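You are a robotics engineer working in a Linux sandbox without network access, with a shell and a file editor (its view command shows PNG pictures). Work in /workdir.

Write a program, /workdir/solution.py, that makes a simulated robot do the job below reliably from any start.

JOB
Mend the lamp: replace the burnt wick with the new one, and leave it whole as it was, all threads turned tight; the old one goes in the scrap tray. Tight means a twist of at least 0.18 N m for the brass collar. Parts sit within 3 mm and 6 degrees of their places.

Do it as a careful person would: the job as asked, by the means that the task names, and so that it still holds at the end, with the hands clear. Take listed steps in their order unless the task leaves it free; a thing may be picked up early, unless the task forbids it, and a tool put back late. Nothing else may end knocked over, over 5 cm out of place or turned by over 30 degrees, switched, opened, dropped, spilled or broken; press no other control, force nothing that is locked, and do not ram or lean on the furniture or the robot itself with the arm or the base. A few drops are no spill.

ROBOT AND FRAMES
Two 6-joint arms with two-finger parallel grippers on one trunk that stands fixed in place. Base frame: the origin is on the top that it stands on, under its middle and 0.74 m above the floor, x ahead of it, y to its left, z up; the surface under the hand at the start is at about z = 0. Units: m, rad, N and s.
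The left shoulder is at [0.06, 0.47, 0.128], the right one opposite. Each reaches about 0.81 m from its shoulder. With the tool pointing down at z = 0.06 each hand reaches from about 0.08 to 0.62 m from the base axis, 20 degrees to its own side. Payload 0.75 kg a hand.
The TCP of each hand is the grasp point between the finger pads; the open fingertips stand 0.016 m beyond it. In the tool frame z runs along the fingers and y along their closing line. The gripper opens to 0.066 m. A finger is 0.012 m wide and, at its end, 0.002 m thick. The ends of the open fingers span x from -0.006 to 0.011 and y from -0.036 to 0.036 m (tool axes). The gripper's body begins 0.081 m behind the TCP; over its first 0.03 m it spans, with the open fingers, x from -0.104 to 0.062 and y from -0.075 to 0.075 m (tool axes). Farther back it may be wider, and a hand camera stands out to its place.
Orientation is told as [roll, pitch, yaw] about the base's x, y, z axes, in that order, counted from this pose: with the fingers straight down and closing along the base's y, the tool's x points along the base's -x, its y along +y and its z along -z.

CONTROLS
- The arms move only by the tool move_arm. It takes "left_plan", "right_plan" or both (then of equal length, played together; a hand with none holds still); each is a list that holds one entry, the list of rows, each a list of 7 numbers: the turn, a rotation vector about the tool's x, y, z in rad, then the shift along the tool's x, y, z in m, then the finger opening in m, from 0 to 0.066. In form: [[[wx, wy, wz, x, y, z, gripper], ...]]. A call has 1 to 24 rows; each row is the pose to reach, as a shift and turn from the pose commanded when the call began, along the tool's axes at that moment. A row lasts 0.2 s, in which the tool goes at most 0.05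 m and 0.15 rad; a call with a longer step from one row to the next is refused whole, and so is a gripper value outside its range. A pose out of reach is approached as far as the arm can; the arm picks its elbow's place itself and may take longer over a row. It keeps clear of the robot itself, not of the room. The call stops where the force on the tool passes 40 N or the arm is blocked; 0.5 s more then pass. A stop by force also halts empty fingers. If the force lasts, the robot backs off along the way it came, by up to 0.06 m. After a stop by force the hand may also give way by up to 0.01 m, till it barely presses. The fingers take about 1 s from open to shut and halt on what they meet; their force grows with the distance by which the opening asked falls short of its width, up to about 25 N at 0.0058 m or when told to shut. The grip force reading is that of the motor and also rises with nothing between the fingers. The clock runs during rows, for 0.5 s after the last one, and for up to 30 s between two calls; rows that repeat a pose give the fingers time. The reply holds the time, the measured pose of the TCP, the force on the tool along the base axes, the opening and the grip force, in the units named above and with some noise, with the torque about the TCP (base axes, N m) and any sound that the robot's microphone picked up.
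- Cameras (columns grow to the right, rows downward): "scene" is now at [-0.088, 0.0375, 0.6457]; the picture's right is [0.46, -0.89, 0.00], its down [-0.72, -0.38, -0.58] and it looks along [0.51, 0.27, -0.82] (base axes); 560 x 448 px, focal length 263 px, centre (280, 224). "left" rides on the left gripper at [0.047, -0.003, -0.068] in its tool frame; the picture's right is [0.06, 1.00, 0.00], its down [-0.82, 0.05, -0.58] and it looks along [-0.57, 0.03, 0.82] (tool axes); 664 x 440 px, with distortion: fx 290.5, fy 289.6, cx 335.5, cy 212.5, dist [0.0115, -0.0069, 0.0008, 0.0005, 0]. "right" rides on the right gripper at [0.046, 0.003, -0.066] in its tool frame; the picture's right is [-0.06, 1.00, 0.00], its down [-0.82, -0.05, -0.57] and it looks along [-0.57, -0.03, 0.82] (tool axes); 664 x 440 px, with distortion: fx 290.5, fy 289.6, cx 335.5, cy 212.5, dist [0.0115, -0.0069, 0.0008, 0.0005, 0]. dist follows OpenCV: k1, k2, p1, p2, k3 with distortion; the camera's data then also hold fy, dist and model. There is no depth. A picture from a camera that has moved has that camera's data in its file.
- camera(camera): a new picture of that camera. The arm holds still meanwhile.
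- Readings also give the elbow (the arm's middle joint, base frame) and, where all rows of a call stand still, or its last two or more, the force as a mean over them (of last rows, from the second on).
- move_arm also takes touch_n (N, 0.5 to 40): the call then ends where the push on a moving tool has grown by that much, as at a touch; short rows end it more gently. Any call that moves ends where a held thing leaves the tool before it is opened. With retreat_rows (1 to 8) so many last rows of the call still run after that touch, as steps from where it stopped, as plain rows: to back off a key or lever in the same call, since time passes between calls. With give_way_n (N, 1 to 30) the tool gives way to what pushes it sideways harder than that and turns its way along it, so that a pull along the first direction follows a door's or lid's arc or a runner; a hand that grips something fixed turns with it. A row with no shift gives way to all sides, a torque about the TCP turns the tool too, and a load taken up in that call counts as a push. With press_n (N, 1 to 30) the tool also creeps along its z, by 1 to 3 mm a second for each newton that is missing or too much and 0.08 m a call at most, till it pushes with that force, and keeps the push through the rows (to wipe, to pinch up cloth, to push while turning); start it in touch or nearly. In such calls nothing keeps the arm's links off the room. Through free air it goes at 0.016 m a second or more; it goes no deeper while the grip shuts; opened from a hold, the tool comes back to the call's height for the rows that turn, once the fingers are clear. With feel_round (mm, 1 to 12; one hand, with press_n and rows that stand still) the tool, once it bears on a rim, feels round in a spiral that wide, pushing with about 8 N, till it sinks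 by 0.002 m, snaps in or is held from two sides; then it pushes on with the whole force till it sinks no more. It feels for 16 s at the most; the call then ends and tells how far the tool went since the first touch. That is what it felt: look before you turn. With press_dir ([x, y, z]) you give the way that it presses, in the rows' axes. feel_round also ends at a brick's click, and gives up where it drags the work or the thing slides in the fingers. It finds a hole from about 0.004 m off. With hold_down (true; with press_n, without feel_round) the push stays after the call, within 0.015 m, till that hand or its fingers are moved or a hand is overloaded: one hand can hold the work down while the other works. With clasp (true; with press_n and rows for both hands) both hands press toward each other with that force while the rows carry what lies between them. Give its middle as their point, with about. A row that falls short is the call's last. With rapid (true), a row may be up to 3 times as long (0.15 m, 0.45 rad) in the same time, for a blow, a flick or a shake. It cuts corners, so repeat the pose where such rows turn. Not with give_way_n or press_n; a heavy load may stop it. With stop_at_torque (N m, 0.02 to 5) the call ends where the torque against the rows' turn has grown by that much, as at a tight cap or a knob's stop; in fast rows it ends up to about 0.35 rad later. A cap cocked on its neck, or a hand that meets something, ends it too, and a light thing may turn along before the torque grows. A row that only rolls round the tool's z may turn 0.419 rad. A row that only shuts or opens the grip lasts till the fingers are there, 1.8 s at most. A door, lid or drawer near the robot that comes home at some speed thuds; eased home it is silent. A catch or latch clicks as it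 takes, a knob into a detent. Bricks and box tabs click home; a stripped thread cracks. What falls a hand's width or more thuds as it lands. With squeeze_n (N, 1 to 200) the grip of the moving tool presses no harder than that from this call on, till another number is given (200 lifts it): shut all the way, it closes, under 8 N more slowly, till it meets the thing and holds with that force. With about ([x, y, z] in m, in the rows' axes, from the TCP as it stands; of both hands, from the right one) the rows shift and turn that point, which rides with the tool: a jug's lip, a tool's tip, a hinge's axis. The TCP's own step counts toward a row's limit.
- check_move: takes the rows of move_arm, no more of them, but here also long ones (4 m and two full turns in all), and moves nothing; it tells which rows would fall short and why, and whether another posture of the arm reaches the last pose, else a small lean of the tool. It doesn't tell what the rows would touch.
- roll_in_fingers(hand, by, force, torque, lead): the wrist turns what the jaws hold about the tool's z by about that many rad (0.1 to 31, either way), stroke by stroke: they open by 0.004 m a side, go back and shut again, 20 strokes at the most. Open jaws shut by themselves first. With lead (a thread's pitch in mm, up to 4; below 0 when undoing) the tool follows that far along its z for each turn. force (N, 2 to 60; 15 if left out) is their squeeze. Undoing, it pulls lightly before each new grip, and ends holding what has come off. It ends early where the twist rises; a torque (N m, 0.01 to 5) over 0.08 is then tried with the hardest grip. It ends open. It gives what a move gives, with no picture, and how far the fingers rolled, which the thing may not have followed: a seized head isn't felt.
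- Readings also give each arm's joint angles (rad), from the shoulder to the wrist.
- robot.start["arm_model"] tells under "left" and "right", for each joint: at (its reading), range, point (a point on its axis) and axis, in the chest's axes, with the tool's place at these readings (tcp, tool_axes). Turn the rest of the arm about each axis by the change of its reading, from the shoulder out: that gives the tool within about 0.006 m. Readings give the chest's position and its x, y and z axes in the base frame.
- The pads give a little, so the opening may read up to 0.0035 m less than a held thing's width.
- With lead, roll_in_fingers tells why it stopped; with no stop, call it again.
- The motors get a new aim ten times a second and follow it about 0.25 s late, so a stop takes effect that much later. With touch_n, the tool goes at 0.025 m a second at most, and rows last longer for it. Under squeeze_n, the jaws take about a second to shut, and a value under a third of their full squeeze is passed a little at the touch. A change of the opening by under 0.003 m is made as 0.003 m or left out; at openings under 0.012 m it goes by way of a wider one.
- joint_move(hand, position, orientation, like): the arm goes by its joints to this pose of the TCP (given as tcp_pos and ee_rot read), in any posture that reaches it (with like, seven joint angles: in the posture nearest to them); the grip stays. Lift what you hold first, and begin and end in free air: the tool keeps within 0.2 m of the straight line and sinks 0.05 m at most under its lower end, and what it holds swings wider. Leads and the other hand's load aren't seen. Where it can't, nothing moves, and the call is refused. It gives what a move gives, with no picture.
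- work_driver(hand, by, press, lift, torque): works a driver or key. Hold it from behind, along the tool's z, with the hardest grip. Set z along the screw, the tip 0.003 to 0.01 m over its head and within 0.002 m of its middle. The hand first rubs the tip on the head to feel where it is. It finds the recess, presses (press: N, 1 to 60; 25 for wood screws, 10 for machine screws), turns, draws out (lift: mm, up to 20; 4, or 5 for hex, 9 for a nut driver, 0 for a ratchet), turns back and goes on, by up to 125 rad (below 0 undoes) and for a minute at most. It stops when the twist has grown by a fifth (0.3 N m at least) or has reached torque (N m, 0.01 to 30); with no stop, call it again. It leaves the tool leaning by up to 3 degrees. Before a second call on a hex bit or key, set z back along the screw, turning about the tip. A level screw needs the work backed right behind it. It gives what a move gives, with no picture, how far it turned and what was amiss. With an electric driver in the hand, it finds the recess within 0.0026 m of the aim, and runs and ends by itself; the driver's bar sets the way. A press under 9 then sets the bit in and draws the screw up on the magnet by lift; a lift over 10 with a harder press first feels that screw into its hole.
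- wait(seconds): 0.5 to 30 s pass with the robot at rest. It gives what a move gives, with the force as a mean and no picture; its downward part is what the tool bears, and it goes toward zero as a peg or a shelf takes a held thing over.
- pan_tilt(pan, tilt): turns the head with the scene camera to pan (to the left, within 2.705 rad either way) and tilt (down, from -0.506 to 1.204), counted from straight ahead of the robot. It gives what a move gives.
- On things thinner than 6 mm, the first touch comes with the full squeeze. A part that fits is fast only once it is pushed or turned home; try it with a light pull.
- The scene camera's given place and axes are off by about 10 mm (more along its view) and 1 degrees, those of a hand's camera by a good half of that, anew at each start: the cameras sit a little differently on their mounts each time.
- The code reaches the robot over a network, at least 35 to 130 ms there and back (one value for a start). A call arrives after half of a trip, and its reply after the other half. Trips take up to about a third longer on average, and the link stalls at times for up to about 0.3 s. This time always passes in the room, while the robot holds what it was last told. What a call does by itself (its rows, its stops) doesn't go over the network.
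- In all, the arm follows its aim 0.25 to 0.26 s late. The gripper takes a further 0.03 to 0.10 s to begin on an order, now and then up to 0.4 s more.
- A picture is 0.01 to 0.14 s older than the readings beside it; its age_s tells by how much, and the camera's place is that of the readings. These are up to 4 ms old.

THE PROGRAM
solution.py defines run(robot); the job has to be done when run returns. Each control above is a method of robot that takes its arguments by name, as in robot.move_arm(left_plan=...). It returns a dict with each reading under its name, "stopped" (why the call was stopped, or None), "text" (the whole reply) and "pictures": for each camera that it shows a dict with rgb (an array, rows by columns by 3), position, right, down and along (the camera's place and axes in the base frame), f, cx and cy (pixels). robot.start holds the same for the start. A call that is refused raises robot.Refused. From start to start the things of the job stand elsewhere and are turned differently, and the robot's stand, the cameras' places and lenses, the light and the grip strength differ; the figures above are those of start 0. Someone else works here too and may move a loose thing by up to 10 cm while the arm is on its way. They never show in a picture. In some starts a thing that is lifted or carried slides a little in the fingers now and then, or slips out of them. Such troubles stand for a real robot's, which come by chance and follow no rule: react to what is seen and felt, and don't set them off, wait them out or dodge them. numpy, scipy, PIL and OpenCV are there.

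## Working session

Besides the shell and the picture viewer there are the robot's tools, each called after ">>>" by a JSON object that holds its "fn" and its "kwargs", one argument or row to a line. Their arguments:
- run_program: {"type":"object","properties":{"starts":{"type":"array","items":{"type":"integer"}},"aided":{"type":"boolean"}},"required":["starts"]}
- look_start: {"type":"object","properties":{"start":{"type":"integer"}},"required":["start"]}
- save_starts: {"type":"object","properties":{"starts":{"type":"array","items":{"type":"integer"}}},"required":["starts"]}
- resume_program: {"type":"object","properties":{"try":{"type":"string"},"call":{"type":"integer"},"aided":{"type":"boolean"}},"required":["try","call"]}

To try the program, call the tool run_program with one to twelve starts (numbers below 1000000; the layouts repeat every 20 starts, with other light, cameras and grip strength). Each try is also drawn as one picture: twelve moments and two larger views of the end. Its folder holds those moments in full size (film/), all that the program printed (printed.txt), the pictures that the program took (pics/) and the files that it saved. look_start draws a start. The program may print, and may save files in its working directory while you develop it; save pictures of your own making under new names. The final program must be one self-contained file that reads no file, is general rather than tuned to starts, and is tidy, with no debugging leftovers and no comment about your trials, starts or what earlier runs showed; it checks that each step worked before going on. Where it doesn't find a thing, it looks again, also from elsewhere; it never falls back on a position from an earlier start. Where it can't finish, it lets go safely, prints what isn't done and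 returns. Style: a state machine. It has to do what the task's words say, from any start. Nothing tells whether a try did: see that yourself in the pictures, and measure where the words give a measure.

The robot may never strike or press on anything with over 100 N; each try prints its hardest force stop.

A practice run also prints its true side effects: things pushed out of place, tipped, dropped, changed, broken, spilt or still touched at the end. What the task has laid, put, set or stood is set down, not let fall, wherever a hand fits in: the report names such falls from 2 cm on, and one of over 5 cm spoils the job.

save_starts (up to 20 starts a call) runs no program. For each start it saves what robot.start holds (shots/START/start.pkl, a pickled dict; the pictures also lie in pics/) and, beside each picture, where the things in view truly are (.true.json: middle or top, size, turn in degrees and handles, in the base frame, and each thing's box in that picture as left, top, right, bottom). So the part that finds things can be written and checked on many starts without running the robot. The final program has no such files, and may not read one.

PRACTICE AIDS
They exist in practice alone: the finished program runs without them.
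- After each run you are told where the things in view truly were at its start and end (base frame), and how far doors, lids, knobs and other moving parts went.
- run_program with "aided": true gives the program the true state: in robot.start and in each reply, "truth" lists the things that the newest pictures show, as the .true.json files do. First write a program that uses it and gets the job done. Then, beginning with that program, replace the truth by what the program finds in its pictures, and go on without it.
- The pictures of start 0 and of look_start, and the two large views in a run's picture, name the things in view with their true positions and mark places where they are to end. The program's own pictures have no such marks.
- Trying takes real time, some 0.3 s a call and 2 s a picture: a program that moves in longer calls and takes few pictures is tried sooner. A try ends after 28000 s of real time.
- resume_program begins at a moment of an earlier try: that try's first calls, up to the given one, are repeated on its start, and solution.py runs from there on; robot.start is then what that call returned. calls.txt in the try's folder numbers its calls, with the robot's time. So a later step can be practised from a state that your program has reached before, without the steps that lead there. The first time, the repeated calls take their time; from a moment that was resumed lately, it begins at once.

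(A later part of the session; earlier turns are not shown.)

>>> {"fn": "run_program", "kwargs": {
  "starts": [0],
  "aided": true
}}

```text
start 0: the program ran to its end; ended at 330 s after 268 calls; force stops 0; side effects: none; picture: runs/011_start0/film.png
truly, at the start (base frame, m): new wick middle [0.294, 0.007, 0.034], turned -172.0 degrees; flame cone middle [0.295, 0.15, 0.124], turned -90.0 degrees; glass chimney middle [0.295, 0.15, 0.174], turned -90.0 degrees; brass collar middle [0.295, 0.15, 0.105], turned -90.0 degrees; burnt wick middle [0.295, 0.15, 0.106], turned -90.0 degrees; lamp scrap top [0.255, 0.46, 0.004], turned -90.0 degrees; oil lamp base middle [0.295, 0.15, 0.05], turned -90.0 degrees; scrap tray middle [0.255, 0.46, 0.011], turned -90.0 degrees; leaflet middle [0.513, 0.164, 0.133], turned -97.0 degrees; wick holder middle [0.235, -0.15, 0.017], turned -90.0 degrees
truly, at the end (base frame, m): new wick middle [0.293, 0.153, 0.106], turned -171.0 degrees; flame cone middle [0.14, 0.29, 0.018], turned -102.0 degrees; glass chimney middle [0.301, 0.289, 0.068], turned -74.0 degrees; brass collar middle [0.294, 0.153, 0.105], turned 1.0 degrees; burnt wick middle [0.25, 0.493, 0.038], turned -34.0 degrees; lamp scrap top [0.255, 0.46, 0.004], turned -90.0 degrees; oil lamp base middle [0.294, 0.153, 0.05], turned -99.0 degrees; leaflet middle [0.513, 0.164, 0.133], turned -97.0 degrees; wick holder middle [0.235, -0.15, 0.017], turned -90.0 degrees; scrap tray middle [0.255, 0.46, 0.011], turned -90.0 degrees
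.2 -0.1] s=2.59 gap=66.0 f=[-0.5  0.1  2.2] tz=0.03   
      [255] BASE m=0.81 s=0.81 n=178 at=[286.6 149.1   0.3] d=[-0.2 -0.2  0.6] tilt=[0.0 0.0]
      [255] COLLAR m=0.64 s=0.64 n=556 at=[286.6 149.0  92.4] d=[ 0.0 -0.1 -1.6] tilt=[ 0.0 -0.0]
SAVE 255
  256 l shut n=1 p=[286.6 148.8 110.4] ax=[-0.2 -0.1] s=2.60 gap=53.0 f=[-0.2 -0.2  2.5] tz=0.02  {'squeeze_n': 200} | COL(293, 152) z92 y-155 t0
  257 l  n=1 p=[286.7 148.7 110.4] ax=[-0.2 -0.1] s=2.60 gap=53.0 f=[-1.3  1.9  6.6] tz=0.02   | COL(293, 152) z92 y-156 t0
  258 l roll n=12 p=[287.0 148.3 109.7] ax=[-0.1 -0.1] s=1.40 gap=52.9 f=[ 0.7 -2.4  7.2] tz=0.02  {'stop_at_torque': 0.2} | COL(293, 152) z91 y135 t0
  259 l roll n=12 p=[287.0 148.3 109.3] ax=[-0.2 -0.2] s=0.20 gap=52.7 f=[ 0.4 -0.3  4.4] tz=0.03  {'stop_at_torque': 0.2} | COL(293, 152) z91 y66 t0
   TEXT 260 ['stopped in row 12 (left hand): the torque grew by the amount asked; the commanded pose is now the measured one']
  260 l roll n=12 p=[287.3 148.7 108.5] ax=[-0.1  0.1] s=-0.78 gap=52.0 f=[-1.0  1.7 -1.3] tz=-0.25 stopped in row 12 (left hand): the torque grew by the amount asked; the commanded pose is now the measured one {'stop_at_torque': 0.2} | NEW(293, 153) z72 y-165 t0 | COL(293, 153) z91 y7 t0 | BASE(293, 153) z0 y-93 t0
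  261 l roll n=2 p=[287.3 148.7 108.5] ax=[-0.1  0.1] s=-0.78 gap=52.0 f=[-1.3  3.4 -1.8] tz=0.01   
  262 l roll n=2 p=[287.3 148.7 108.5] ax=[-0.1  0.1] s=-0.78 gap=52.0 f=[-1.4  1.2 -1.8] tz=0.20   
  263 l roll n=2 p=[287.5 148.8 108.5] ax=[-0.3 -0.0] s=-0.80 gap=52.0 f=[-0.8  0.3 -2.1] tz=0.41   | NEW(293, 153) z72 y-166 t0 | COL(293, 153) z91 y6 t0 | BASE(293, 153) z0 y-94 t0
  264 l roll n=2 p=[287.7 149.0 108.5] ax=[-0.3 -0.0] s=-0.83 gap=52.0 f=[-0.8  0.6 -0.2] tz=0.39   | NEW(293, 153) z72 y-168 t0 | COL(294, 153) z91 y5 t0 | BASE(294, 153) z0 y-96 t0
  265 l roll n=2 p=[288.2 149.6 108.4] ax=[-0.4 -0.1] s=-0.86 gap=52.0 f=[ 0.1  0.3 -1.1] tz=0.34   | NEW(293, 153) z72 y-169 t0 | COL(294, 153) z91 y3 t0 | BASE(294, 153) z0 y-97 t0
  266 l roll n=2 p=[288.3 149.7 108.4] ax=[-0.3 -0.0] s=-0.89 gap=52.0 f=[ 0.3 -1.1  0.0] tz=0.39   | NEW(293, 153) z72 y-171 t0 | COL(294, 153) z91 y1 t0 | BASE(294, 153) z0 y-99 t0
  267 l open n=1 p=[288.3 149.7 108.4] ax=[-0.3 -0.0] s=-0.94 gap=66.0 f=[ 0.1  0.9 -0.3] tz=-0.02   
      [268] BASE m=0.78 s=0.78 n=179 at=[288.0 148.9   0.2] d=[ 1.4 -0.2 -0.1] tilt=[-0.0 -0.1]
      [268] COLLAR m=0.78 s=0.78 n=538 at=[288.1 148.9  91.3] d=[ 0.1  0.2 -1.0] tilt=[0.0 0.0]
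```

```bash
cd /workdir && wc -l src/*.py dev/*.py && cat src/a_vision.py
```

```text
   427 src/a_vision.py
    54 src/b_shapes.py
    56 src/c_kin.py
   185 src/d_hand.py
   420 src/e_job.py
    43 dev/base.py
     9 dev/build.py
    41 dev/bundle.py
    32 dev/common.py
    67 dev/dbg.py
    30 dev/dbg0.py
    26 dev/e1.py
    26 dev/e2.py
    47 dev/e3.py
    41 dev/e4.py
    17 dev/e5.py
    37 dev/e6.py
    21 dev/e7.py
    12 dev/eh.py
    99 dev/eng.py
    11 dev/mont.py
     0 dev/setshapes.py
     7 dev/shapes.py
    10 dev/t1.py
    19 dev/t10.py
    31 dev/t11.py
     5 dev/t12.py
     5 dev/t13.py
    22 dev/t14.py
    29 dev/t15.py
     9 dev/t16.py
    13 dev/t17.py
    17 dev/t18.py
    16 dev/t2.py
    55 dev/t3.py
    23 dev/t4.py
    14 dev/t5.py
    26 dev/t6.py
    55 dev/t7.py
    19 dev/t8.py
    24 dev/t9.py
    13 dev/vt.py
  2113 total
import cv2
import numpy as np
from scipy.spatial.transform import Rotation

UP = np.array([0.0, 0.0, 1.0])


# ---------------------------------------------------------------- geometry

def unit(v):
    return v / (np.linalg.norm(v, axis=-1, keepdims=True) + 1e-12)


def turn(vector):
    return Rotation.from_rotvec(vector).as_matrix()


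def turn_of(matrix):
    return Rotation.from_matrix(matrix).as_rotvec()


def swing(a, b):
    """The shortest turn that takes direction a to direction b."""
    a, b = unit(a), unit(b)
    normal = np.cross(a, b)
    if np.linalg.norm(normal) < 1e-9 and a @ b < 0:
        return turn(np.pi * unit(np.cross(a, [a[1] + 0.3, a[2] + 0.5, a[0]])))
    return turn(unit(normal) * np.arctan2(np.linalg.norm(normal), a @ b))


def angle(a, b):
    return float(np.arccos(np.clip(unit(a) @ unit(b), -1, 1)))


class Pose:
    """A rigid motion: a turn R, then a shift p."""

    def __init__(self, R=np.eye(3), p=(0, 0, 0)):
        self.R, self.p = np.array(R, float), np.array(p, float)

    def __matmul__(self, other):
        return Pose(self.R @ other.R, self.R @ other.p + self.p)

    def __call__(self, points):
        return np.asarray(points) @ self.R.T + self.p

    @property
    def inv(self):
        return Pose(self.R.T, -self.R.T @ self.p)

    @property
    def axis(self):
        return self.R[:, 2]

    def shifted(self, by):
        return Pose(self.R, self.p + by)

    def turned(self, R, about):
        return Pose(R @ self.R, R @ (self.p - about) + about)


# ------------------------------------------------------------------ shapes

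# What tells the inside of an outline from its outside, as weights on L*a*b*.
NONE, ANY, DARK, RED, YELLOW, BRIGHT = range(6)
CUES = np.array([[0, 0, 0], [0, 0, 0], [-1, 0, 0], [0.2, 1.6, 0.4], [0, 0, 1.6], [1, 0, 0]], np.float32)


class Turned:
    """A turned part. Its profile runs outward and up: radius and height in mm,
    the cue of an outline there, and the cue of a crease that shows on the face."""

    def __init__(self, profile, clear=False):
        rows = np.array([tuple(row) + (NONE,) * (4 - len(row)) for row in profile], float)
        self.rz, self.cue, self.crease = rows[:, :2] / 1000, rows[:, 2].astype(int), rows[:, 3].astype(int)
        self.clear = clear
        run = np.roll(self.rz, -1, 0) - self.rz
        self.normal = unit(np.c_[run[:, 1], -run[:, 0]])
        self.radius, self.height = self.rz.max(0)
        a = np.linspace(0, 2 * np.pi, 16, endpoint=False)
        self.hull = np.vstack([np.c_[r * np.cos(a), r * np.sin(a), np.full(16, z)] for r, z in self.rz])
        grid = np.zeros((int(self.height * 4000) + 3, int(self.radius * 4000) + 3), np.uint8)
        cv2.fillPoly(grid, [np.int32(np.round(self.rz * 4000)) + [0, 1]], 1)
        self.grid = cv2.erode(grid, np.ones((3, 3), np.uint8)).astype(bool)

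    def edges(self, eye, step):
        """Rows of point, tangent, outward normal and cue for the edges that face the eye."""
        rho, bearing, h = np.hypot(eye[0], eye[1]) + 1e-9, np.arctan2(eye[1], eye[0]), eye[2]
        rows = []
        for i, (r, z) in enumerate(self.rz):
            if not (self.cue[i] or self.crease[i]):
                continue
            before, after = self.normal[i - 1], self.normal[i]
            count = max(12, int(2 * np.pi * r / step))
            a = (np.arange(count) + 0.5) * 2 * np.pi / count
            faces = [n[0] * (rho * np.cos(a) - r) + n[1] * (h - z) > 0 for n in (before, after)]
            outline = (faces[0] != faces[1]) & (before[0] * after[1] > before[1] * after[0])
            cue = np.where(outline, self.cue[i], self.crease[i] * (faces[0] & faces[1]))
            c, s, one = np.cos(a + bearing), np.sin(a + bearing), np.ones(count)
            n = before + after
            rows.append(np.c_[r * c, r * s, z * one, -s, c, 0 * one, n[0] * c, n[0] * s, n[1] * one, cue][cue > 0])
            j = (i + 1) % len(self.rz)
            if not (self.cue[i] and self.cue[j]) or after[0] < 1e-3:
                continue
            cosine = (r + after[1] * (z - h) / after[0]) / rho
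            if abs(cosine) >= 1:
                continue
            for a in bearing + np.arccos(cosine) * np.array([1, -1]):
                lift = np.array([[np.cos(a), np.sin(a), 0], [0, 0, 1]])
                start, run = self.rz[i] @ lift, (self.rz[j] - self.rz[i]) @ lift
                count = int(round(np.linalg.norm(np.cross(run, unit(eye - start))) / step))
                share = (np.arange(count) + 0.5) / max(count, 1)
                rest = np.r_[unit(run), after @ lift, self.cue[i]]
                rows.append(np.c_[start + np.outer(share, run), np.tile(rest, (count, 1))])
        return np.vstack(rows) if rows else np.zeros((0, 10))

    def hides(self, points, eye):
        """Which of the points lie behind this part, seen from the eye."""
        if self.clear or not len(points):
            return np.zeros(len(points), bool)
        t = np.r_[np.arange(0.0015, 0.02, 0.00075), np.arange(0.02, 0.2, 0.0015)]
        ray = points[:, None] + unit(eye - points)[:, None] * t[:, None]
        r = (np.hypot(ray[..., 0], ray[..., 1]) * 4000 + 0.5).astype(int)
        z = np.floor(ray[..., 2] * 4000 + 1.5).astype(int)
        near = (r < self.grid.shape[1]) & (z >= 0) & (z < self.grid.shape[0])
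        near &= t < np.linalg.norm(eye - points, axis=1)[:, None]
        return (near & self.grid[z * near, r * near]).any(1)


class Stack:
    """Turned parts on one axis, each at its height. Screens only hide what lies behind them."""

    def __init__(self, *layers, screens=()):
        self.layers, self.screens = layers, tuple(screens)
        self.radius = max(part.radius for part, _ in layers)
        self.height = max(part.height + z for part, z in layers)

    def edges(self, eye, step):
        rows = [part.edges(eye - z * UP, step) for part, z in self.layers]
        for block, (_, z) in zip(rows, self.layers):
            block[:, 2] += z
        rows = np.vstack(rows)
        for part, z in self.layers + self.screens:
            rows = rows[~part.hides(rows[:, :3] - z * UP, eye - z * UP)]
        return rows


class Lines:
    """Straight edges, each as start, end, outward normal (mm) and cue."""

    def __init__(self, lines):
        self.lines = [(np.array(a) / 1000, np.array(b) / 1000, n, cue) for a, b, n, cue in lines]

    def edges(self, eye, step):
        rows = []
        for a, b, normal, cue in self.lines:
            count = max(3, int(np.linalg.norm(b - a) / step))
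            share = (np.arange(count) + 0.5) / count
            rows.append(np.c_[a + np.outer(share, b - a), np.tile(np.r_[unit(b - a), normal, cue], (count, 1))])
        return np.vstack(rows)


# ---------------------------------------------------------------- pictures

class Picture:
    """One picture. Points are given in the camera's axes (right, down, along)."""

    def __init__(self, data):
        self.rgb = np.ascontiguousarray(data["rgb"], np.uint8)
        self.size = np.array(self.rgb.shape[1::-1])
        self.f = np.array([data["f"], data.get("fy", data["f"])], float)
        self.centre = np.array([data["cx"], data["cy"]], float)
        self.dist = np.array(data.get("dist", np.zeros(5)), float)
        u, _, v = np.linalg.svd(np.array([data["right"], data["down"], data["along"]], float).T)
        self.pose = Pose(u @ v, data["position"])
        lab = cv2.cvtColor(self.rgb.astype(np.float32) / 255, cv2.COLOR_RGB2Lab)
        self.lab = cv2.GaussianBlur(lab, (0, 0), 0.7)
        self.free = np.ones(self.rgb.shape[:2], np.uint8)
        self.slot = None

    def pixels(self, points):
        depth = np.maximum(points[..., 2], 1e-3)
        x, y = points[..., 0] / depth, points[..., 1] / depth
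        k1, k2, p1, p2, k3 = self.dist
        r2 = np.minimum(x * x + y * y, 3.0)
        radial = 1 + r2 * (k1 + r2 * (k2 + r2 * k3))
        return self.centre + self.f * np.stack([x * radial + 2 * p1 * x * y + p2 * (r2 + 2 * x * x),
                                                y * radial + 2 * p2 * x * y + p1 * (r2 + 2 * y * y)], -1)

    def rays(self, pixels):
        K = np.array([[self.f[0], 0, self.centre[0]], [0, self.f[1], self.centre[1]], [0, 0, 1]])
        flat = cv2.undistortPoints(np.asarray(pixels, float).reshape(-1, 1, 2), K, self.dist).reshape(-1, 2)
        return np.c_[flat, np.ones(len(flat))]

    def sample(self, pixels, image=None):
        at = pixels.astype(np.float32)
        return cv2.remap(self.lab if image is None else image, at[..., 0], at[..., 1], cv2.INTER_LINEAR,
                         borderMode=cv2.BORDER_REPLICATE)

    def frames(self, pixels):
        return ((pixels > 3) & (pixels < self.size - 4)).all(-1)

    def shows(self, pixels):
        at = np.clip(np.round(pixels), 0, self.size - 1).astype(int)
        return self.frames(pixels) & (self.free[at[..., 1], at[..., 0]] > 0)

    def cover(self, points, margin=3):
        """Leave out what lies behind the convex hull of these points."""
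        hull = cv2.convexHull(np.int32(np.clip(self.pixels(points), -3000, 3000)))
        cv2.fillConvexPoly(self.free, hull, 0)
        cv2.polylines(self.free, [hull], True, 0, 2 * margin)

    def trace(self, model, pose, spacing=3.0, masked=True):
        """The model's visible edges: points, pixels, outward normals and cues."""
        eye = pose.inv.p
        distance = max(np.linalg.norm(eye - UP * getattr(model, "height", 0) / 2), 0.05)
        rows = model.edges(eye, spacing * distance / self.f[0])
        points = pose(rows[:, :3])
        at = self.pixels(points)
        along = unit(self.pixels(points + 1e-4 * rows[:, 3:6] @ pose.R.T) - at)
        normal = np.c_[along[:, 1], -along[:, 0]]
        outward = ((self.pixels(points + 1e-4 * rows[:, 6:9] @ pose.R.T) - at) * normal).sum(1)
        normal *= np.where(outward < 0, -1, 1)[:, None]
        keep = self.shows(at) if masked else self.frames(at)
        if self.slot:
            tool, gap = self.slot
            inside = tool.inv(points)
            keep |= (np.abs(inside[:, 1]) < gap / 2) & (inside[:, 2] < 0.016) & self.frames(at)
        keep &= points[:, 2] > 0.01
        return points[keep], at[keep], normal[keep], rows[keep, 9].astype(int)

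    def snap(self, at, normal, cue, reach):
        """Offset along the normal to the likeliest edge near each pixel, and its contrast."""
        t = np.arange(-2 * reach - 2, 2 * reach + 2.01, 0.5)
        line = at[:, None] + normal[:, None] * t[:, None]
        side = 1.2 * np.c_[-normal[:, 1], normal[:, 0]][:, None]
        colour = (self.sample(line - side) + self.sample(line) + self.sample(line + side)) / 3
        fall, t = colour[:, :-2] - colour[:, 2:], t[1:-1]
        contrast = np.linalg.norm(fall, axis=2)
        signed = np.einsum("ntc,nc->nt", fall, CUES[cue])
        contrast = np.where((cue == ANY)[:, None], contrast, np.clip(2 * signed, 0, contrast))
        peak = (contrast[:, 1:-1] >= contrast[:, :-2]) & (contrast[:, 1:-1] > contrast[:, 2:])
        merit = peak * np.sqrt(contrast[:, 1:-1]) * np.exp(-0.5 * (t[1:-1] / reach) ** 2)
        best, row = merit.argmax(1) + 1, np.arange(len(at))
        a, b, c = (contrast[row, best + k] for k in (-1, 0, 1))
        found = merit.max(1) > 0
        return (t[best] + 0.25 * (a - c) / np.minimum(a - 2 * b + c, -1e-6)) * found, b * found


class Fit:
    """A model's pose in a picture. Support is the share of its edges that the picture bears out."""

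    def __init__(self, pose, support=0.0, count=0, strain=0.0):
        self.pose, self.support, self.count, self.strain = pose, support, count, strain
        self.merit = support * min(1.0, count / 40) - 0.01 * strain


def refine(picture, model, pose, guess, pivot, shift, tilt, reaches=(3, 2, 1.5, 1, 1)):
    """Draw the model's edges onto the picture's. The guess holds it softly: its
    pivot to within shift, and its axes to within tilt."""
    stiffness = np.r_[np.ones(3) / tilt ** 2, np.ones(3) / shift ** 2]

    def strayed():
        return np.r_[turn_of(pose.R @ guess.R.T), pose(pivot) - guess(pivot)]

    for reach in reaches + (None,):
        points, at, normal, cue = picture.trace(model, pose)
        if len(at) < 12:
            return Fit(pose)
        offset, contrast = picture.snap(at, normal, cue, reach or 1)
        trust = contrast ** 2 / (contrast ** 2 + 4)
        if reach is None:
            support = float(np.mean(trust * np.exp(-0.5 * (offset / 0.7) ** 2)))
            return Fit(pose, support, len(at), float(strayed() ** 2 @ stiffness))
        slope = normal * picture.f / points[:, 2:]
        slope = np.c_[slope, -(slope * points[:, :2]).sum(1) / points[:, 2]]
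        J = np.c_[np.cross(points - pose(pivot), slope), slope]
        x, away = np.zeros(6), strayed()
        for _ in range(6):
            weight = trust / (1 + ((offset - J @ x) / (0.5 * reach)) ** 2) / reach ** 2
            x = np.linalg.solve(J.T @ (J * weight[:, None]) + np.diag(stiffness),
                                J.T @ (weight * offset) - stiffness * away)
        pose = pose.turned(turn(x[:3]), pose(pivot)).shifted(x[3:])


def edge_maps(picture, aim, focal, half):
    """Look along aim with a new focal length and rate, for every cue and each of
    16 directions, how well an edge of that kind shows at each pixel."""
    u = np.arange(-half, half + 1) / focal
    rays = np.stack(np.broadcast_arrays(u[None, :], u[:, None], 1.0), -1)
    at = picture.pixels(rays @ aim.T)
    smooth = cv2.GaussianBlur(picture.lab, (0, 0), max(0.3, 0.55 * picture.f[0] / focal))
    colour = picture.sample(at, smooth)
    gx, gy = (cv2.Sobel(colour, cv2.CV_32F, k, 1 - k) / 8 for k in (1, 0))
    total = (gx * gx + gy * gy).sum(2) + 4
    shown = picture.shows(at)
    maps = np.zeros((len(CUES), 16) + total.shape, np.float32)
    for k in range(16):
        fall = -(np.float32(np.cos(k * np.pi / 8)) * gx + np.float32(np.sin(k * np.pi / 8)) * gy)
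        energy = (fall * fall).sum(2)
        rating = np.clip(4 * energy / (total - 3.99) - 3, 0, 1) * energy / total
        for cue in range(1, len(CUES)):
            sign = 1 if cue == ANY else np.clip(2 * (fall @ CUES[cue]) / np.sqrt(energy + 1e-6), 0, 1)
            maps[cue, k] = np.where(shown, rating * sign, 0.25)
        maps[:, k] = [0.5 * (m + cv2.dilate(m, np.ones((3, 3), np.uint8))) for m in maps[:, k]]
    return maps


def template(points, normal, cue, aim, most):
    """Some of the traced edge points, with their directions in the maps that look along aim."""
    pick = np.linspace(0, len(points) - 1, min(len(points), most)).astype(int)
    flat = points[pick] @ aim
    along = np.c_[-normal[pick, 1], normal[pick, 0], np.zeros(len(pick))] @ aim
    along = along[:, :2] - flat[:, :2] / flat[:, 2:] * along[:, 2:]
    return points[pick], np.round(np.arctan2(-along[:, 0], along[:, 1]) * 8 / np.pi).astype(int) % 16, cue[pick]


def locate(picture, model, guess, shift, tilt, slide=None):
    """Find a turned model near a guess of its pose. The guess may be off by about
    shift (m) and tilt (rad), and across the view by slide (m)."""
    slide = slide or shift
    pivot = UP * model.height / 2
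    middle = guess(pivot)
    distance = np.linalg.norm(middle)
    points, _, normal, cue = picture.trace(model, guess, 2.0)
    if len(points) < 12:
        return Fit(guess)
    aim = swing(UP, middle)
    flat = points @ aim
    span = np.abs(flat[:, :2] / flat[:, 2:]).max()
    focal = min(picture.f[0] * 0.8, 45 / span)
    window = int(np.clip(2.5 * slide / distance * focal, 3, 60))
    half = int(1.5 * span * focal) + window + 6
    maps = np.lib.stride_tricks.sliding_window_view(edge_maps(picture, aim, focal, half), (2 * window + 1,) * 2, (2, 3))
    points, heading, cue = template(points, normal, cue, aim, 140)
    arms = points - middle

    def steps(extent, per_pixel):
        count = min(int(extent / per_pixel / 1.5 + 0.5), 6)
        return np.linspace(-extent, extent, 2 * count + 1) if count else [0.0]

    lever = np.percentile(np.abs(arms @ aim[:, 2]), 90) + 1e-3
    leans = steps(2 * tilt, distance / focal / lever)
    u = np.arange(-window, window + 1) / focal * distance / slide
    penalty = 0.004 * (u[:, None] ** 2 + u[None, :] ** 2)
    trials = []
    for a in leans:
        for b in leans:
            lean = turn(guess.R @ [a, b, 0])
            leaning = arms @ lean.T @ aim
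            for depth in steps(2.5 * shift, distance / focal / span):
                seen = leaning + UP * (distance + depth)
                at = np.round(seen[:, :2] / np.maximum(seen[:, 2:], 0.01) * focal).astype(int)
                at = np.clip(at + half - window, 0, 2 * (half - window))
                score = maps[cue, heading, at[:, 1], at[:, 0]].mean(0) - penalty
                row, col = np.unravel_index(score.argmax(), score.shape)
                cost = 0.004 * ((a * a + b * b) / tilt ** 2 + (depth / shift) ** 2)
                trials.append((score[row, col] - cost, lean, depth, (col - window) / focal, (row - window) / focal))
    trials.sort(key=lambda trial: -trial[0])
    starts, fits = [], []
    for _, lean, depth, x, y in trials[:60]:
        aside = swing(middle, aim @ [x, y, 1])
        pose = guess.turned(lean, middle).shifted(aim[:, 2] * depth).turned(aside, np.zeros(3))
        marks = picture.pixels(pose(np.array([[0, 0, 0], [0, 0, model.height], [model.radius, 0, pivot[2]]])))
        if len(starts) < 4 and all(np.abs(marks - other).max() > 3 for other in starts):
            starts.append(marks)
            fits.append(refine(picture, model, pose, guess, pivot, max(shift, slide), tilt))
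    fits.append(refine(picture, model, guess, guess, pivot, max(shift, slide), tilt))
    return max(fits, key=lambda fit: fit.merit)


def search(picture, camera, model, rests, centre, radius):
    """Fits of a thing that rests on the table, in one of the given ways, within
    radius of centre. The best comes first."""
    view, size = camera.inv, max(model.height, 2 * model.radius)
    distance = np.linalg.norm(view(centre))
    focal = min(picture.f[0], 50 * distance / size)
    aim = swing(UP, view(centre))
    half = int(min(focal * (1.3 * radius + size) / distance, 1.1 * focal))
    maps = edge_maps(picture, aim, focal, half)
    cell = 0.14 * distance
    u = np.arange(-cell / 2, cell / 2, 1.2 * distance / focal)
    shifts = np.stack(np.meshgrid(u, u, [0]), -1).reshape(-1, 3) @ view.R.T
    u = cell * np.arange(-int(radius / cell + 0.5), int(radius / cell + 0.5) + 1)
    trials = []
    for offset in np.stack(np.meshgrid(u, u, [0]), -1).reshape(-1, 3):
        if np.linalg.norm(offset) > radius + cell / 2:
            continue
        for rest in rests:
            pose = view @ rest.shifted(centre * [1, 1, 0] + offset)
            points, _, normal, cue = picture.trace(model, pose, 2.0, masked=False)
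            if len(points) < 12:
                continue
            points, heading, cue = template(points, normal, cue, aim, 60)
            seen = (points + shifts[:, None]) @ aim
            at = np.clip(np.round(seen[..., :2] / np.maximum(seen[..., 2:], 0.01) * focal) + half, 0, 2 * half)
            score = maps[cue, heading, at[..., 1].astype(int), at[..., 0].astype(int)].mean(1)
            trials.append((score.max(), pose.shifted(shifts[score.argmax()])))
    trials.sort(key=lambda trial: -trial[0])
    pivot, starts = UP * model.height / 2, []
    for _, pose in trials[:80]:
        if len(starts) < 8 and all(np.linalg.norm(pose(pivot) - other(pivot)) > size / 3
                                   or angle(pose.axis, other.axis) > 1 for other in starts):
            starts.append(pose)
    fits = [refine(picture, model, pose, pose, pivot, 0.02 * distance, 0.06, (2, 1.5, 1, 1)) for pose in starts]
    return sorted(fits, key=lambda fit: -fit.merit)


def plan_view(picture, camera, centre, radius, height):
    """The picture laid onto a level plane in 3 mm cells: their places, colours and whether they show."""
    u = np.arange(-radius, radius, 0.003)
    places = np.stack(np.broadcast_arrays(centre[0] + u[:, None], centre[1] + u[None, :], height), -1)
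    seen = camera.inv(places)
    at = picture.pixels(seen)
    return places, picture.sample(at), picture.shows(at) & (seen[..., 2] > 0.3 * np.linalg.norm(seen, axis=2))


def find_red(picture, camera, centre, radius):
    """The point that lies deepest in a patch of the scrap tray's red, and how deep."""
    places, colour, shown = plan_view(picture, camera, centre, radius, 0.012)
    light, a, b = colour.transpose(2, 0, 1)
    red = (shown & (a > 4 + 0.45 * light) & (a > 0.9 * b)).astype(np.uint8)
    red = cv2.morphologyEx(red, cv2.MORPH_CLOSE, np.ones((7, 7), np.uint8))
    depth = cv2.distanceTransform(np.pad(red, 1), cv2.DIST_L2, 5)[1:-1, 1:-1] * 0.003
    best = places[np.unravel_index(depth.argmax(), depth.shape)]
    deep = (depth >= 0.85 * depth.max()) & (np.linalg.norm(places - best, axis=2) < 0.07)
    return places[deep].mean(0) * [1, 1, 0], float(depth.max())
```

```bash
cd /workdir && cat src/b_shapes.py src/c_kin.py src/d_hand.py
```

```text
from a_vision import *


# ------------------------------------------------------- the lamp and hands

BASE = Turned([(0, 0, NONE), (66, 0, DARK), (66, 6.5, DARK), (40, 12, NONE), (14, 22, NONE), (14, 34, NONE),
               (29.8, 37.4, RED), (41.9, 44.9, RED), (47.2, 50.8, RED), (51, 60.3, RED), (49.9, 66, RED),
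               (46.1, 74.6, RED), (41.4, 80.1, RED), (18, 86, YELLOW), (18, 98, YELLOW), (17.2, 100, YELLOW),
               (11.1, 100, ANY, ANY), (11, 70, NONE), (0, 70, NONE)])
COLLAR = Turned([(19, 0, NONE), (23, 0, NONE), (23, 13, NONE), (27, 14.6, YELLOW), (28.4, 15.9, YELLOW),
                 (26.6, 17, NONE), (27.5, 28, YELLOW), (26.5, 28, ANY, ANY), (24.7, 25.8, ANY), (24.7, 16, NONE, ANY),
                 (12.5, 16, NONE, ANY), (12, 19, NONE), (11, 21, NONE), (8.8, 20.8, ANY, ANY), (8.8, 13, NONE),
                 (19, 13, NONE)])
CONE = Turned([(0, 0, NONE), (17.5, 0, ANY), (17.5, 24.5, ANY, ANY), (11, 35, ANY), (8.9, 35, ANY, ANY), (8, 30, NONE),
               (0, 30, NONE)])
CHIMNEY = Turned([(22, 0, NONE), (24, 0, NONE), (23.7, 14, ANY), (28.3, 38.4, ANY), (29, 54.8, ANY), (26.3, 64.5, ANY),
                  (17.4, 91.7, ANY), (18.6, 135, ANY, ANY), (16.4, 135, ANY, ANY), (15.4, 92, NONE), (27, 53, NONE),
                  (22, 14, NONE)], clear=True)
NEW_WICK, OLD_WICK = (
    Turned([(0, 0, NONE), (7.4, 0, YELLOW), (8.5, 2.2, YELLOW), (8.5, 28, YELLOW), (16, 28.5, YELLOW), (16, 31, ANY),
            (7.5, 31, tube), (7.5, 60, tube), (6.2, 60, tip), (6.2, 66.5, tip), (4.9, 68, tip), (0, 68, NONE)])
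    for tube, tip in ((YELLOW, ANY), (DARK, DARK)))


def finger_edges(gap):
    """The straight edges of both fingers in the tool's axes."""
    lines = []
    for side in (-1, 1):
        y = side * gap * 500
        lines += [((6.5, y, 16), (-3.1, y, 16), (0, -side, 1), DARK),
                  ((-3.1, y, 16), (-14.6, y, -52), (-1, -side, 0), DARK),
                  ((7.6, y + side, 14.1), (19.2, y + side * 13.1, -31.9), (1, side, 0), DARK)]
    return Lines(lines)


def finger_blocks(gap):
    """Convex blocks that make up both fingers, as corner points in the tool's axes."""
    blade = [(7, 0, 16), (-3.1, 0, 16), (7, 1, 16), (22, 0, -44), (22, 16, -44), (-16, 0, -60), (-16, 16, -44)]
    knuckle = [(x, y, z) for x, z in ((22, -42), (28, -48), (30.5, -55), (28, -62), (-16, -60)) for y in (0, 30)]
    return [(np.array(block) / 1000 + [0, gap / 2, 0]) * [1, side, 1] for block in (blade, knuckle) for side in (-1, 1)]


def find_fingers(picture, guess, gap):
    """Where the tool truly lies in the axes of its camera."""
    model = finger_edges(gap)
    light = cv2.GaussianBlur(np.log(picture.lab[..., 0] + 10), (0, 0), 2.5)
    slope = np.dstack([cv2.Sobel(light, cv2.CV_32F, k, 1 - k) for k in (1, 0)]) / 8
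    slope /= np.linalg.norm(slope, axis=2, keepdims=True) + 0.04
    points, _, normal, _ = picture.trace(model, guess, 6)
    across, deep = np.arange(-0.015, 0.0151, 0.001), np.arange(-0.022, 0.0221, 0.002)
    shifts = np.stack(np.meshgrid(across, across, deep), -1).reshape(-1, 3)
    score = (picture.sample(picture.pixels(points + shifts[:, None]), slope) * normal).sum(2).mean(1)
    return refine(picture, model, guess.shifted(shifts[score.argmax()]), guess, np.zeros(3), 0.006, 0.012,
                  (4, 3, 2, 1.5, 1, 1))
from b_shapes import *


# -------------------------------------------------------------------- arms

TOOL_DOWN = np.diag([-1.0, 1.0, -1.0])


def tool_pose(reply, side):
    return Pose(Rotation.from_euler("xyz", reply[side + "_ee_rot"]).as_matrix() @ TOOL_DOWN, reply[side + "_tcp_pos"])


def twist(start, end):
    """The shift and turn, in base axes, that take one pose to another."""
    return np.r_[end.p - start.p, turn_of(end.R @ start.R.T)]


def twisted(pose, by):
    return Pose(turn(by[3:]) @ pose.R, pose.p + by[:3])


class Chain:
    """The joints of one arm."""

    def __init__(self, start, side):
        model = start["arm_model"][side]
        chest = Pose(np.array(start["chest axes"], float).T, start["chest position"])
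        self.used = [i for i, axis in enumerate(model["axis"]) if np.any(axis)]
        self.rest = np.array(model["at"])[self.used]
        self.limits = np.array(model["range"])[self.used]
        self.points = chest(np.array(model["point"])[self.used])
        self.axes = unit(np.array(model["axis"])[self.used]) @ chest.R.T
        u, _, v = np.linalg.svd(np.array(model["tool_axes"]).T)
        self.tool = chest @ Pose(u @ v, model["tcp"])
        self.shoulder = self.points[1]

    def forward(self, angles):
        """The tool's pose, its Jacobian and the joints' places."""
        carried, points, axes = Pose(), [], []
        for point, axis, by in zip(self.points, self.axes, angles - self.rest):
            points.append(carried(point))
            axes.append(carried.R @ axis)
            carried = carried.turned(turn(axes[-1] * by), points[-1])
        tool = carried @ self.tool
        return tool, np.r_[np.cross(axes, tool.p - np.array(points)).T, np.array(axes).T], np.array(points)

    def solve(self, goal, angles):
        """Joint angles near the given ones that reach the goal, or None."""
        for _ in range(60):
            tool, J, _ = self.forward(angles)
            miss = twist(tool, goal)
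            if np.abs(miss).max() < 1e-5:
                return angles
            step = np.linalg.solve(J.T @ J + 1e-5 * np.eye(len(angles)), J.T @ miss)
            angles = np.clip(angles + step * min(1, 0.3 / np.abs(step).max()), *self.limits.T)
        return None
from c_kin import *


OPEN = 0.066


class Trouble(Exception):
    """A step did not go as it should."""


class Hand:
    """One arm with its gripper and camera. Poses are true ones, as far as the
    arm's joint offsets are known from what its camera has seen."""

    def __init__(self, robot, side):
        self.robot, self.side = robot, side
        self.chain = Chain(robot.start, side)
        self.offsets = np.zeros(6)
        self.sightings, self.era = [], 0
        self.sag = np.array([0, 0.012, 0.009, 0, 0, 0.002])
        self.play = np.array([0.003, 0.011, 0.008, 0.002, 0.005, 0.003])
        self.take(robot.start)
        self.resync()
        self.opening = self.gap
        self.fingers = self.mount = None  # the tool in the camera's axes: as first seen, and as refitted
        self.part = self.load = None      # what the hand holds, and its pose in the camera's axes

    def take(self, reply):
        self.reply = reply
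        self.read = tool_pose(reply, self.side)
        self.gap = reply[self.side + "_finger_gap"]
        self.force = np.array(reply[self.side + "_ft_force"])
        self.torque = np.array(reply[self.side + "_wrist_torque"])
        angles = np.array(reply[self.side + "_joint angles"])[self.chain.used]
        solved = self.chain.solve(self.read, angles)
        self.angles = angles if solved is None else solved

    @property
    def pose(self):
        return self.chain.forward(self.angles + self.offsets)[0]

    @property
    def camera(self):
        return self.pose @ self.mount.inv

    @property
    def held(self):
        """The held part's pose in the tool's axes."""
        return self.mount.inv @ self.load

    @property
    def spin(self):
        return self.angles[5]

    def upright(self, at, spin=0.0):
        """The tool pointing down at a point, facing away from the shoulder but for spin."""
        away = np.asarray(at) - self.chain.shoulder
        return Pose(turn(UP * (np.arctan2(away[1], away[0]) + spin)) @ TOOL_DOWN, at)

    def reaches(self, goal):
        """Whether the arm gets there with its elbow still bent."""
        away = goal.p - self.chain.shoulder
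        angles = self.chain.solve(goal, np.array([-np.arctan2(away[1], away[0]), 0.3, 1.3, 0, 1.5, 0]))
        return angles is not None and angles[2] > 0.3 and abs(angles[5]) < 2.9

    def lag(self):
        """How far each joint stands from its command."""
        commanded = self.chain.solve(self.command, self.angles)
        return self.sag.copy() if commanded is None else self.angles - commanded

    def resync(self):
        """Guess the commanded pose after a call that has changed it."""
        self.command = self.chain.forward(self.angles - self.sag)[0]
        self.adrift = True

    def move(self, *goals, step=0.03, free=True):
        """Go along straight lines through the goals. Each joint's command leads by
        its friction and sag, which are learnt from moves through free air."""
        here, angles, lag = self.pose, self.angles + self.offsets, self.lag()
        commands, run = [], np.zeros(6)
        for goal in goals:
            whole = twist(here, goal)
            count = max(1, int(np.ceil(max(np.linalg.norm(whole[:3]) / step, np.linalg.norm(whole[3:]) / 0.12))))
            for k in range(1, count + 1):
                onward = self.chain.solve(twisted(here, whole * k / count), angles)
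                if onward is None:
                    raise Trouble("a pose is out of reach")
                change, angles = onward - angles, onward
                run = np.where(run * change > 0, run + change, change)
                lag = np.clip(lag - 8 * change, self.sag - self.play, self.sag + self.play)
                commands.append(self.chain.forward(angles - self.offsets - lag)[0])
            here = goal
        self.follow(commands)
        if free:
            surprise = (self.lag() - lag) * (np.abs(run) > 0.003)
            if self.adrift or np.abs(surprise).max() > 0.025:
                self.command = self.chain.forward(self.angles - lag)[0]
                self.adrift = np.abs(run[1:3]).min() < 0.01
            else:
                self.sag += 0.5 * surprise
                self.play = np.clip(self.play - 0.25 * surprise * np.sign(run), 0.001, 0.03)

    def follow(self, commands):
        poses, last = [], self.command
        for command in commands:
            whole = twist(last, command)
            count = max(1, int(np.ceil(max(np.linalg.norm(whole[:3]) / 0.048, np.linalg.norm(whole[3:]) / 0.145))))
            poses += [twisted(last, whole * k / count) for k in range(1, count + 1)]
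            last = command
        for first in range(0, len(poses), 24):
            if not self.send(poses[first:first + 24]):
                raise Trouble(f"the {self.side} arm stopped: {self.reply['stopped']}")

    def send(self, commands, **options):
        """One call. Tells whether it ran to its end."""
        steps = [self.command.inv @ command for command in commands]
        rows = [np.r_[turn_of(step.R), step.p, self.opening].round(7).tolist() for step in steps]
        self.take(self.robot.move_arm(**{self.side + "_plan": [rows]}, **options))
        self.command = commands[-1]
        if self.reply["stopped"]:
            self.resync()
        if self.part and not self.part.fills(self.gap):
            raise Trouble(f"the {self.part.name} slipped out of the fingers")
        return not self.reply["stopped"]

    def settle(self, goal, within=0.0006, step=0.02):
        """Go to a pose and correct until the readings show it."""
        for _ in range(3):
            self.move(goal, step=step)
            miss = twist(self.pose, goal)
            if np.linalg.norm(miss[:3]) < within and np.linalg.norm(miss[3:]) < 12 * within:
                break

    def roll(self, spin, step=0.4, **options):
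        """Turn the last joint alone toward that reading, for one call."""
        by = np.clip(spin - self.spin, -24 * step, 24 * step)
        count = max(1, int(np.ceil(abs(by) / step - 1e-6)))
        return self.send([self.command @ Pose(turn(-UP * by * k / count)) for k in range(1, count + 1)], **options)

    def open(self, gap=OPEN):
        self.part, self.opening = None, gap
        self.send([self.command])

    def shut(self, part):
        self.opening = 0.0
        self.era += 1
        self.send([self.command], squeeze_n=part.squeeze)
        if not part.fills(self.gap):
            raise Trouble(f"the fingers missed the {part.name}")

    def look(self):
        picture = Picture(self.robot.camera(camera=self.side)["pictures"][self.side])
        if self.mount is None:
            fit = find_fingers(picture, picture.pose.inv @ self.read, self.gap)
            if fit.support < 0.6:
                raise Trouble("the hand's camera does not show the fingers")
            self.fingers = self.mount = fit.pose
        for block in finger_blocks(self.gap):
            picture.cover(self.fingers(block))
        picture.slot = self.fingers, self.gap
        return picture

    def calibrate(self, name, seen, tilt_error):
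        """Refit the joint offsets and the camera's mount to all the things that were
        seen upright on the table. Within one era a thing has not moved."""
        tool, J, _ = self.chain.forward(self.angles)
        thing = tool @ self.fingers.inv @ seen
        point = thing(UP * 0.06)
        turns = np.r_[J[3:].T, tool.R.T[:2], np.zeros((2, 3))]
        shifts = np.r_[J[:3].T, np.zeros((2, 3)), tool.R.T[:2]] + np.cross(turns, point - tool.p)
        self.sightings.append(((name, self.era), self.angles[:5], np.c_[shifts, np.cross(turns, thing.axis)[:, :2]].T,
                               np.r_[UP * 0.06 - point, -thing.axis[:2]], tilt_error))
        names = sorted({sighting[0] for sighting in self.sightings})
        spreads = np.array([0.01, 0.02, 0.03, 0.06, 0.06, 0.03, 0.008, 0.008, 0.0005, 0.0005])
        rows = [np.c_[np.diag(1 / spreads), np.zeros((10, 2 * len(names) + 1))]]
        for name, angles, slopes, misses, tilt_error in self.sightings:
            places = np.zeros((5, 2 * len(names)))
            places[[0, 1], 2 * names.index(name) + np.arange(2)] = -1
            errors = np.r_[0.001, 0.001, 0.0015, tilt_error, tilt_error]
            errors *= 1 + 2 * np.linalg.norm(angles - self.angles[:5])
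            rows.append(np.c_[slopes, places, misses] / errors[:, None])
        rows = np.vstack(rows)
        x = np.linalg.lstsq(rows[:, :-1], rows[:, -1], rcond=None)[0]
        self.offsets = x[:6]
        self.mount = self.fingers @ Pose(turn([*x[6:8], 0]), [*x[8:10], 0]).inv
```

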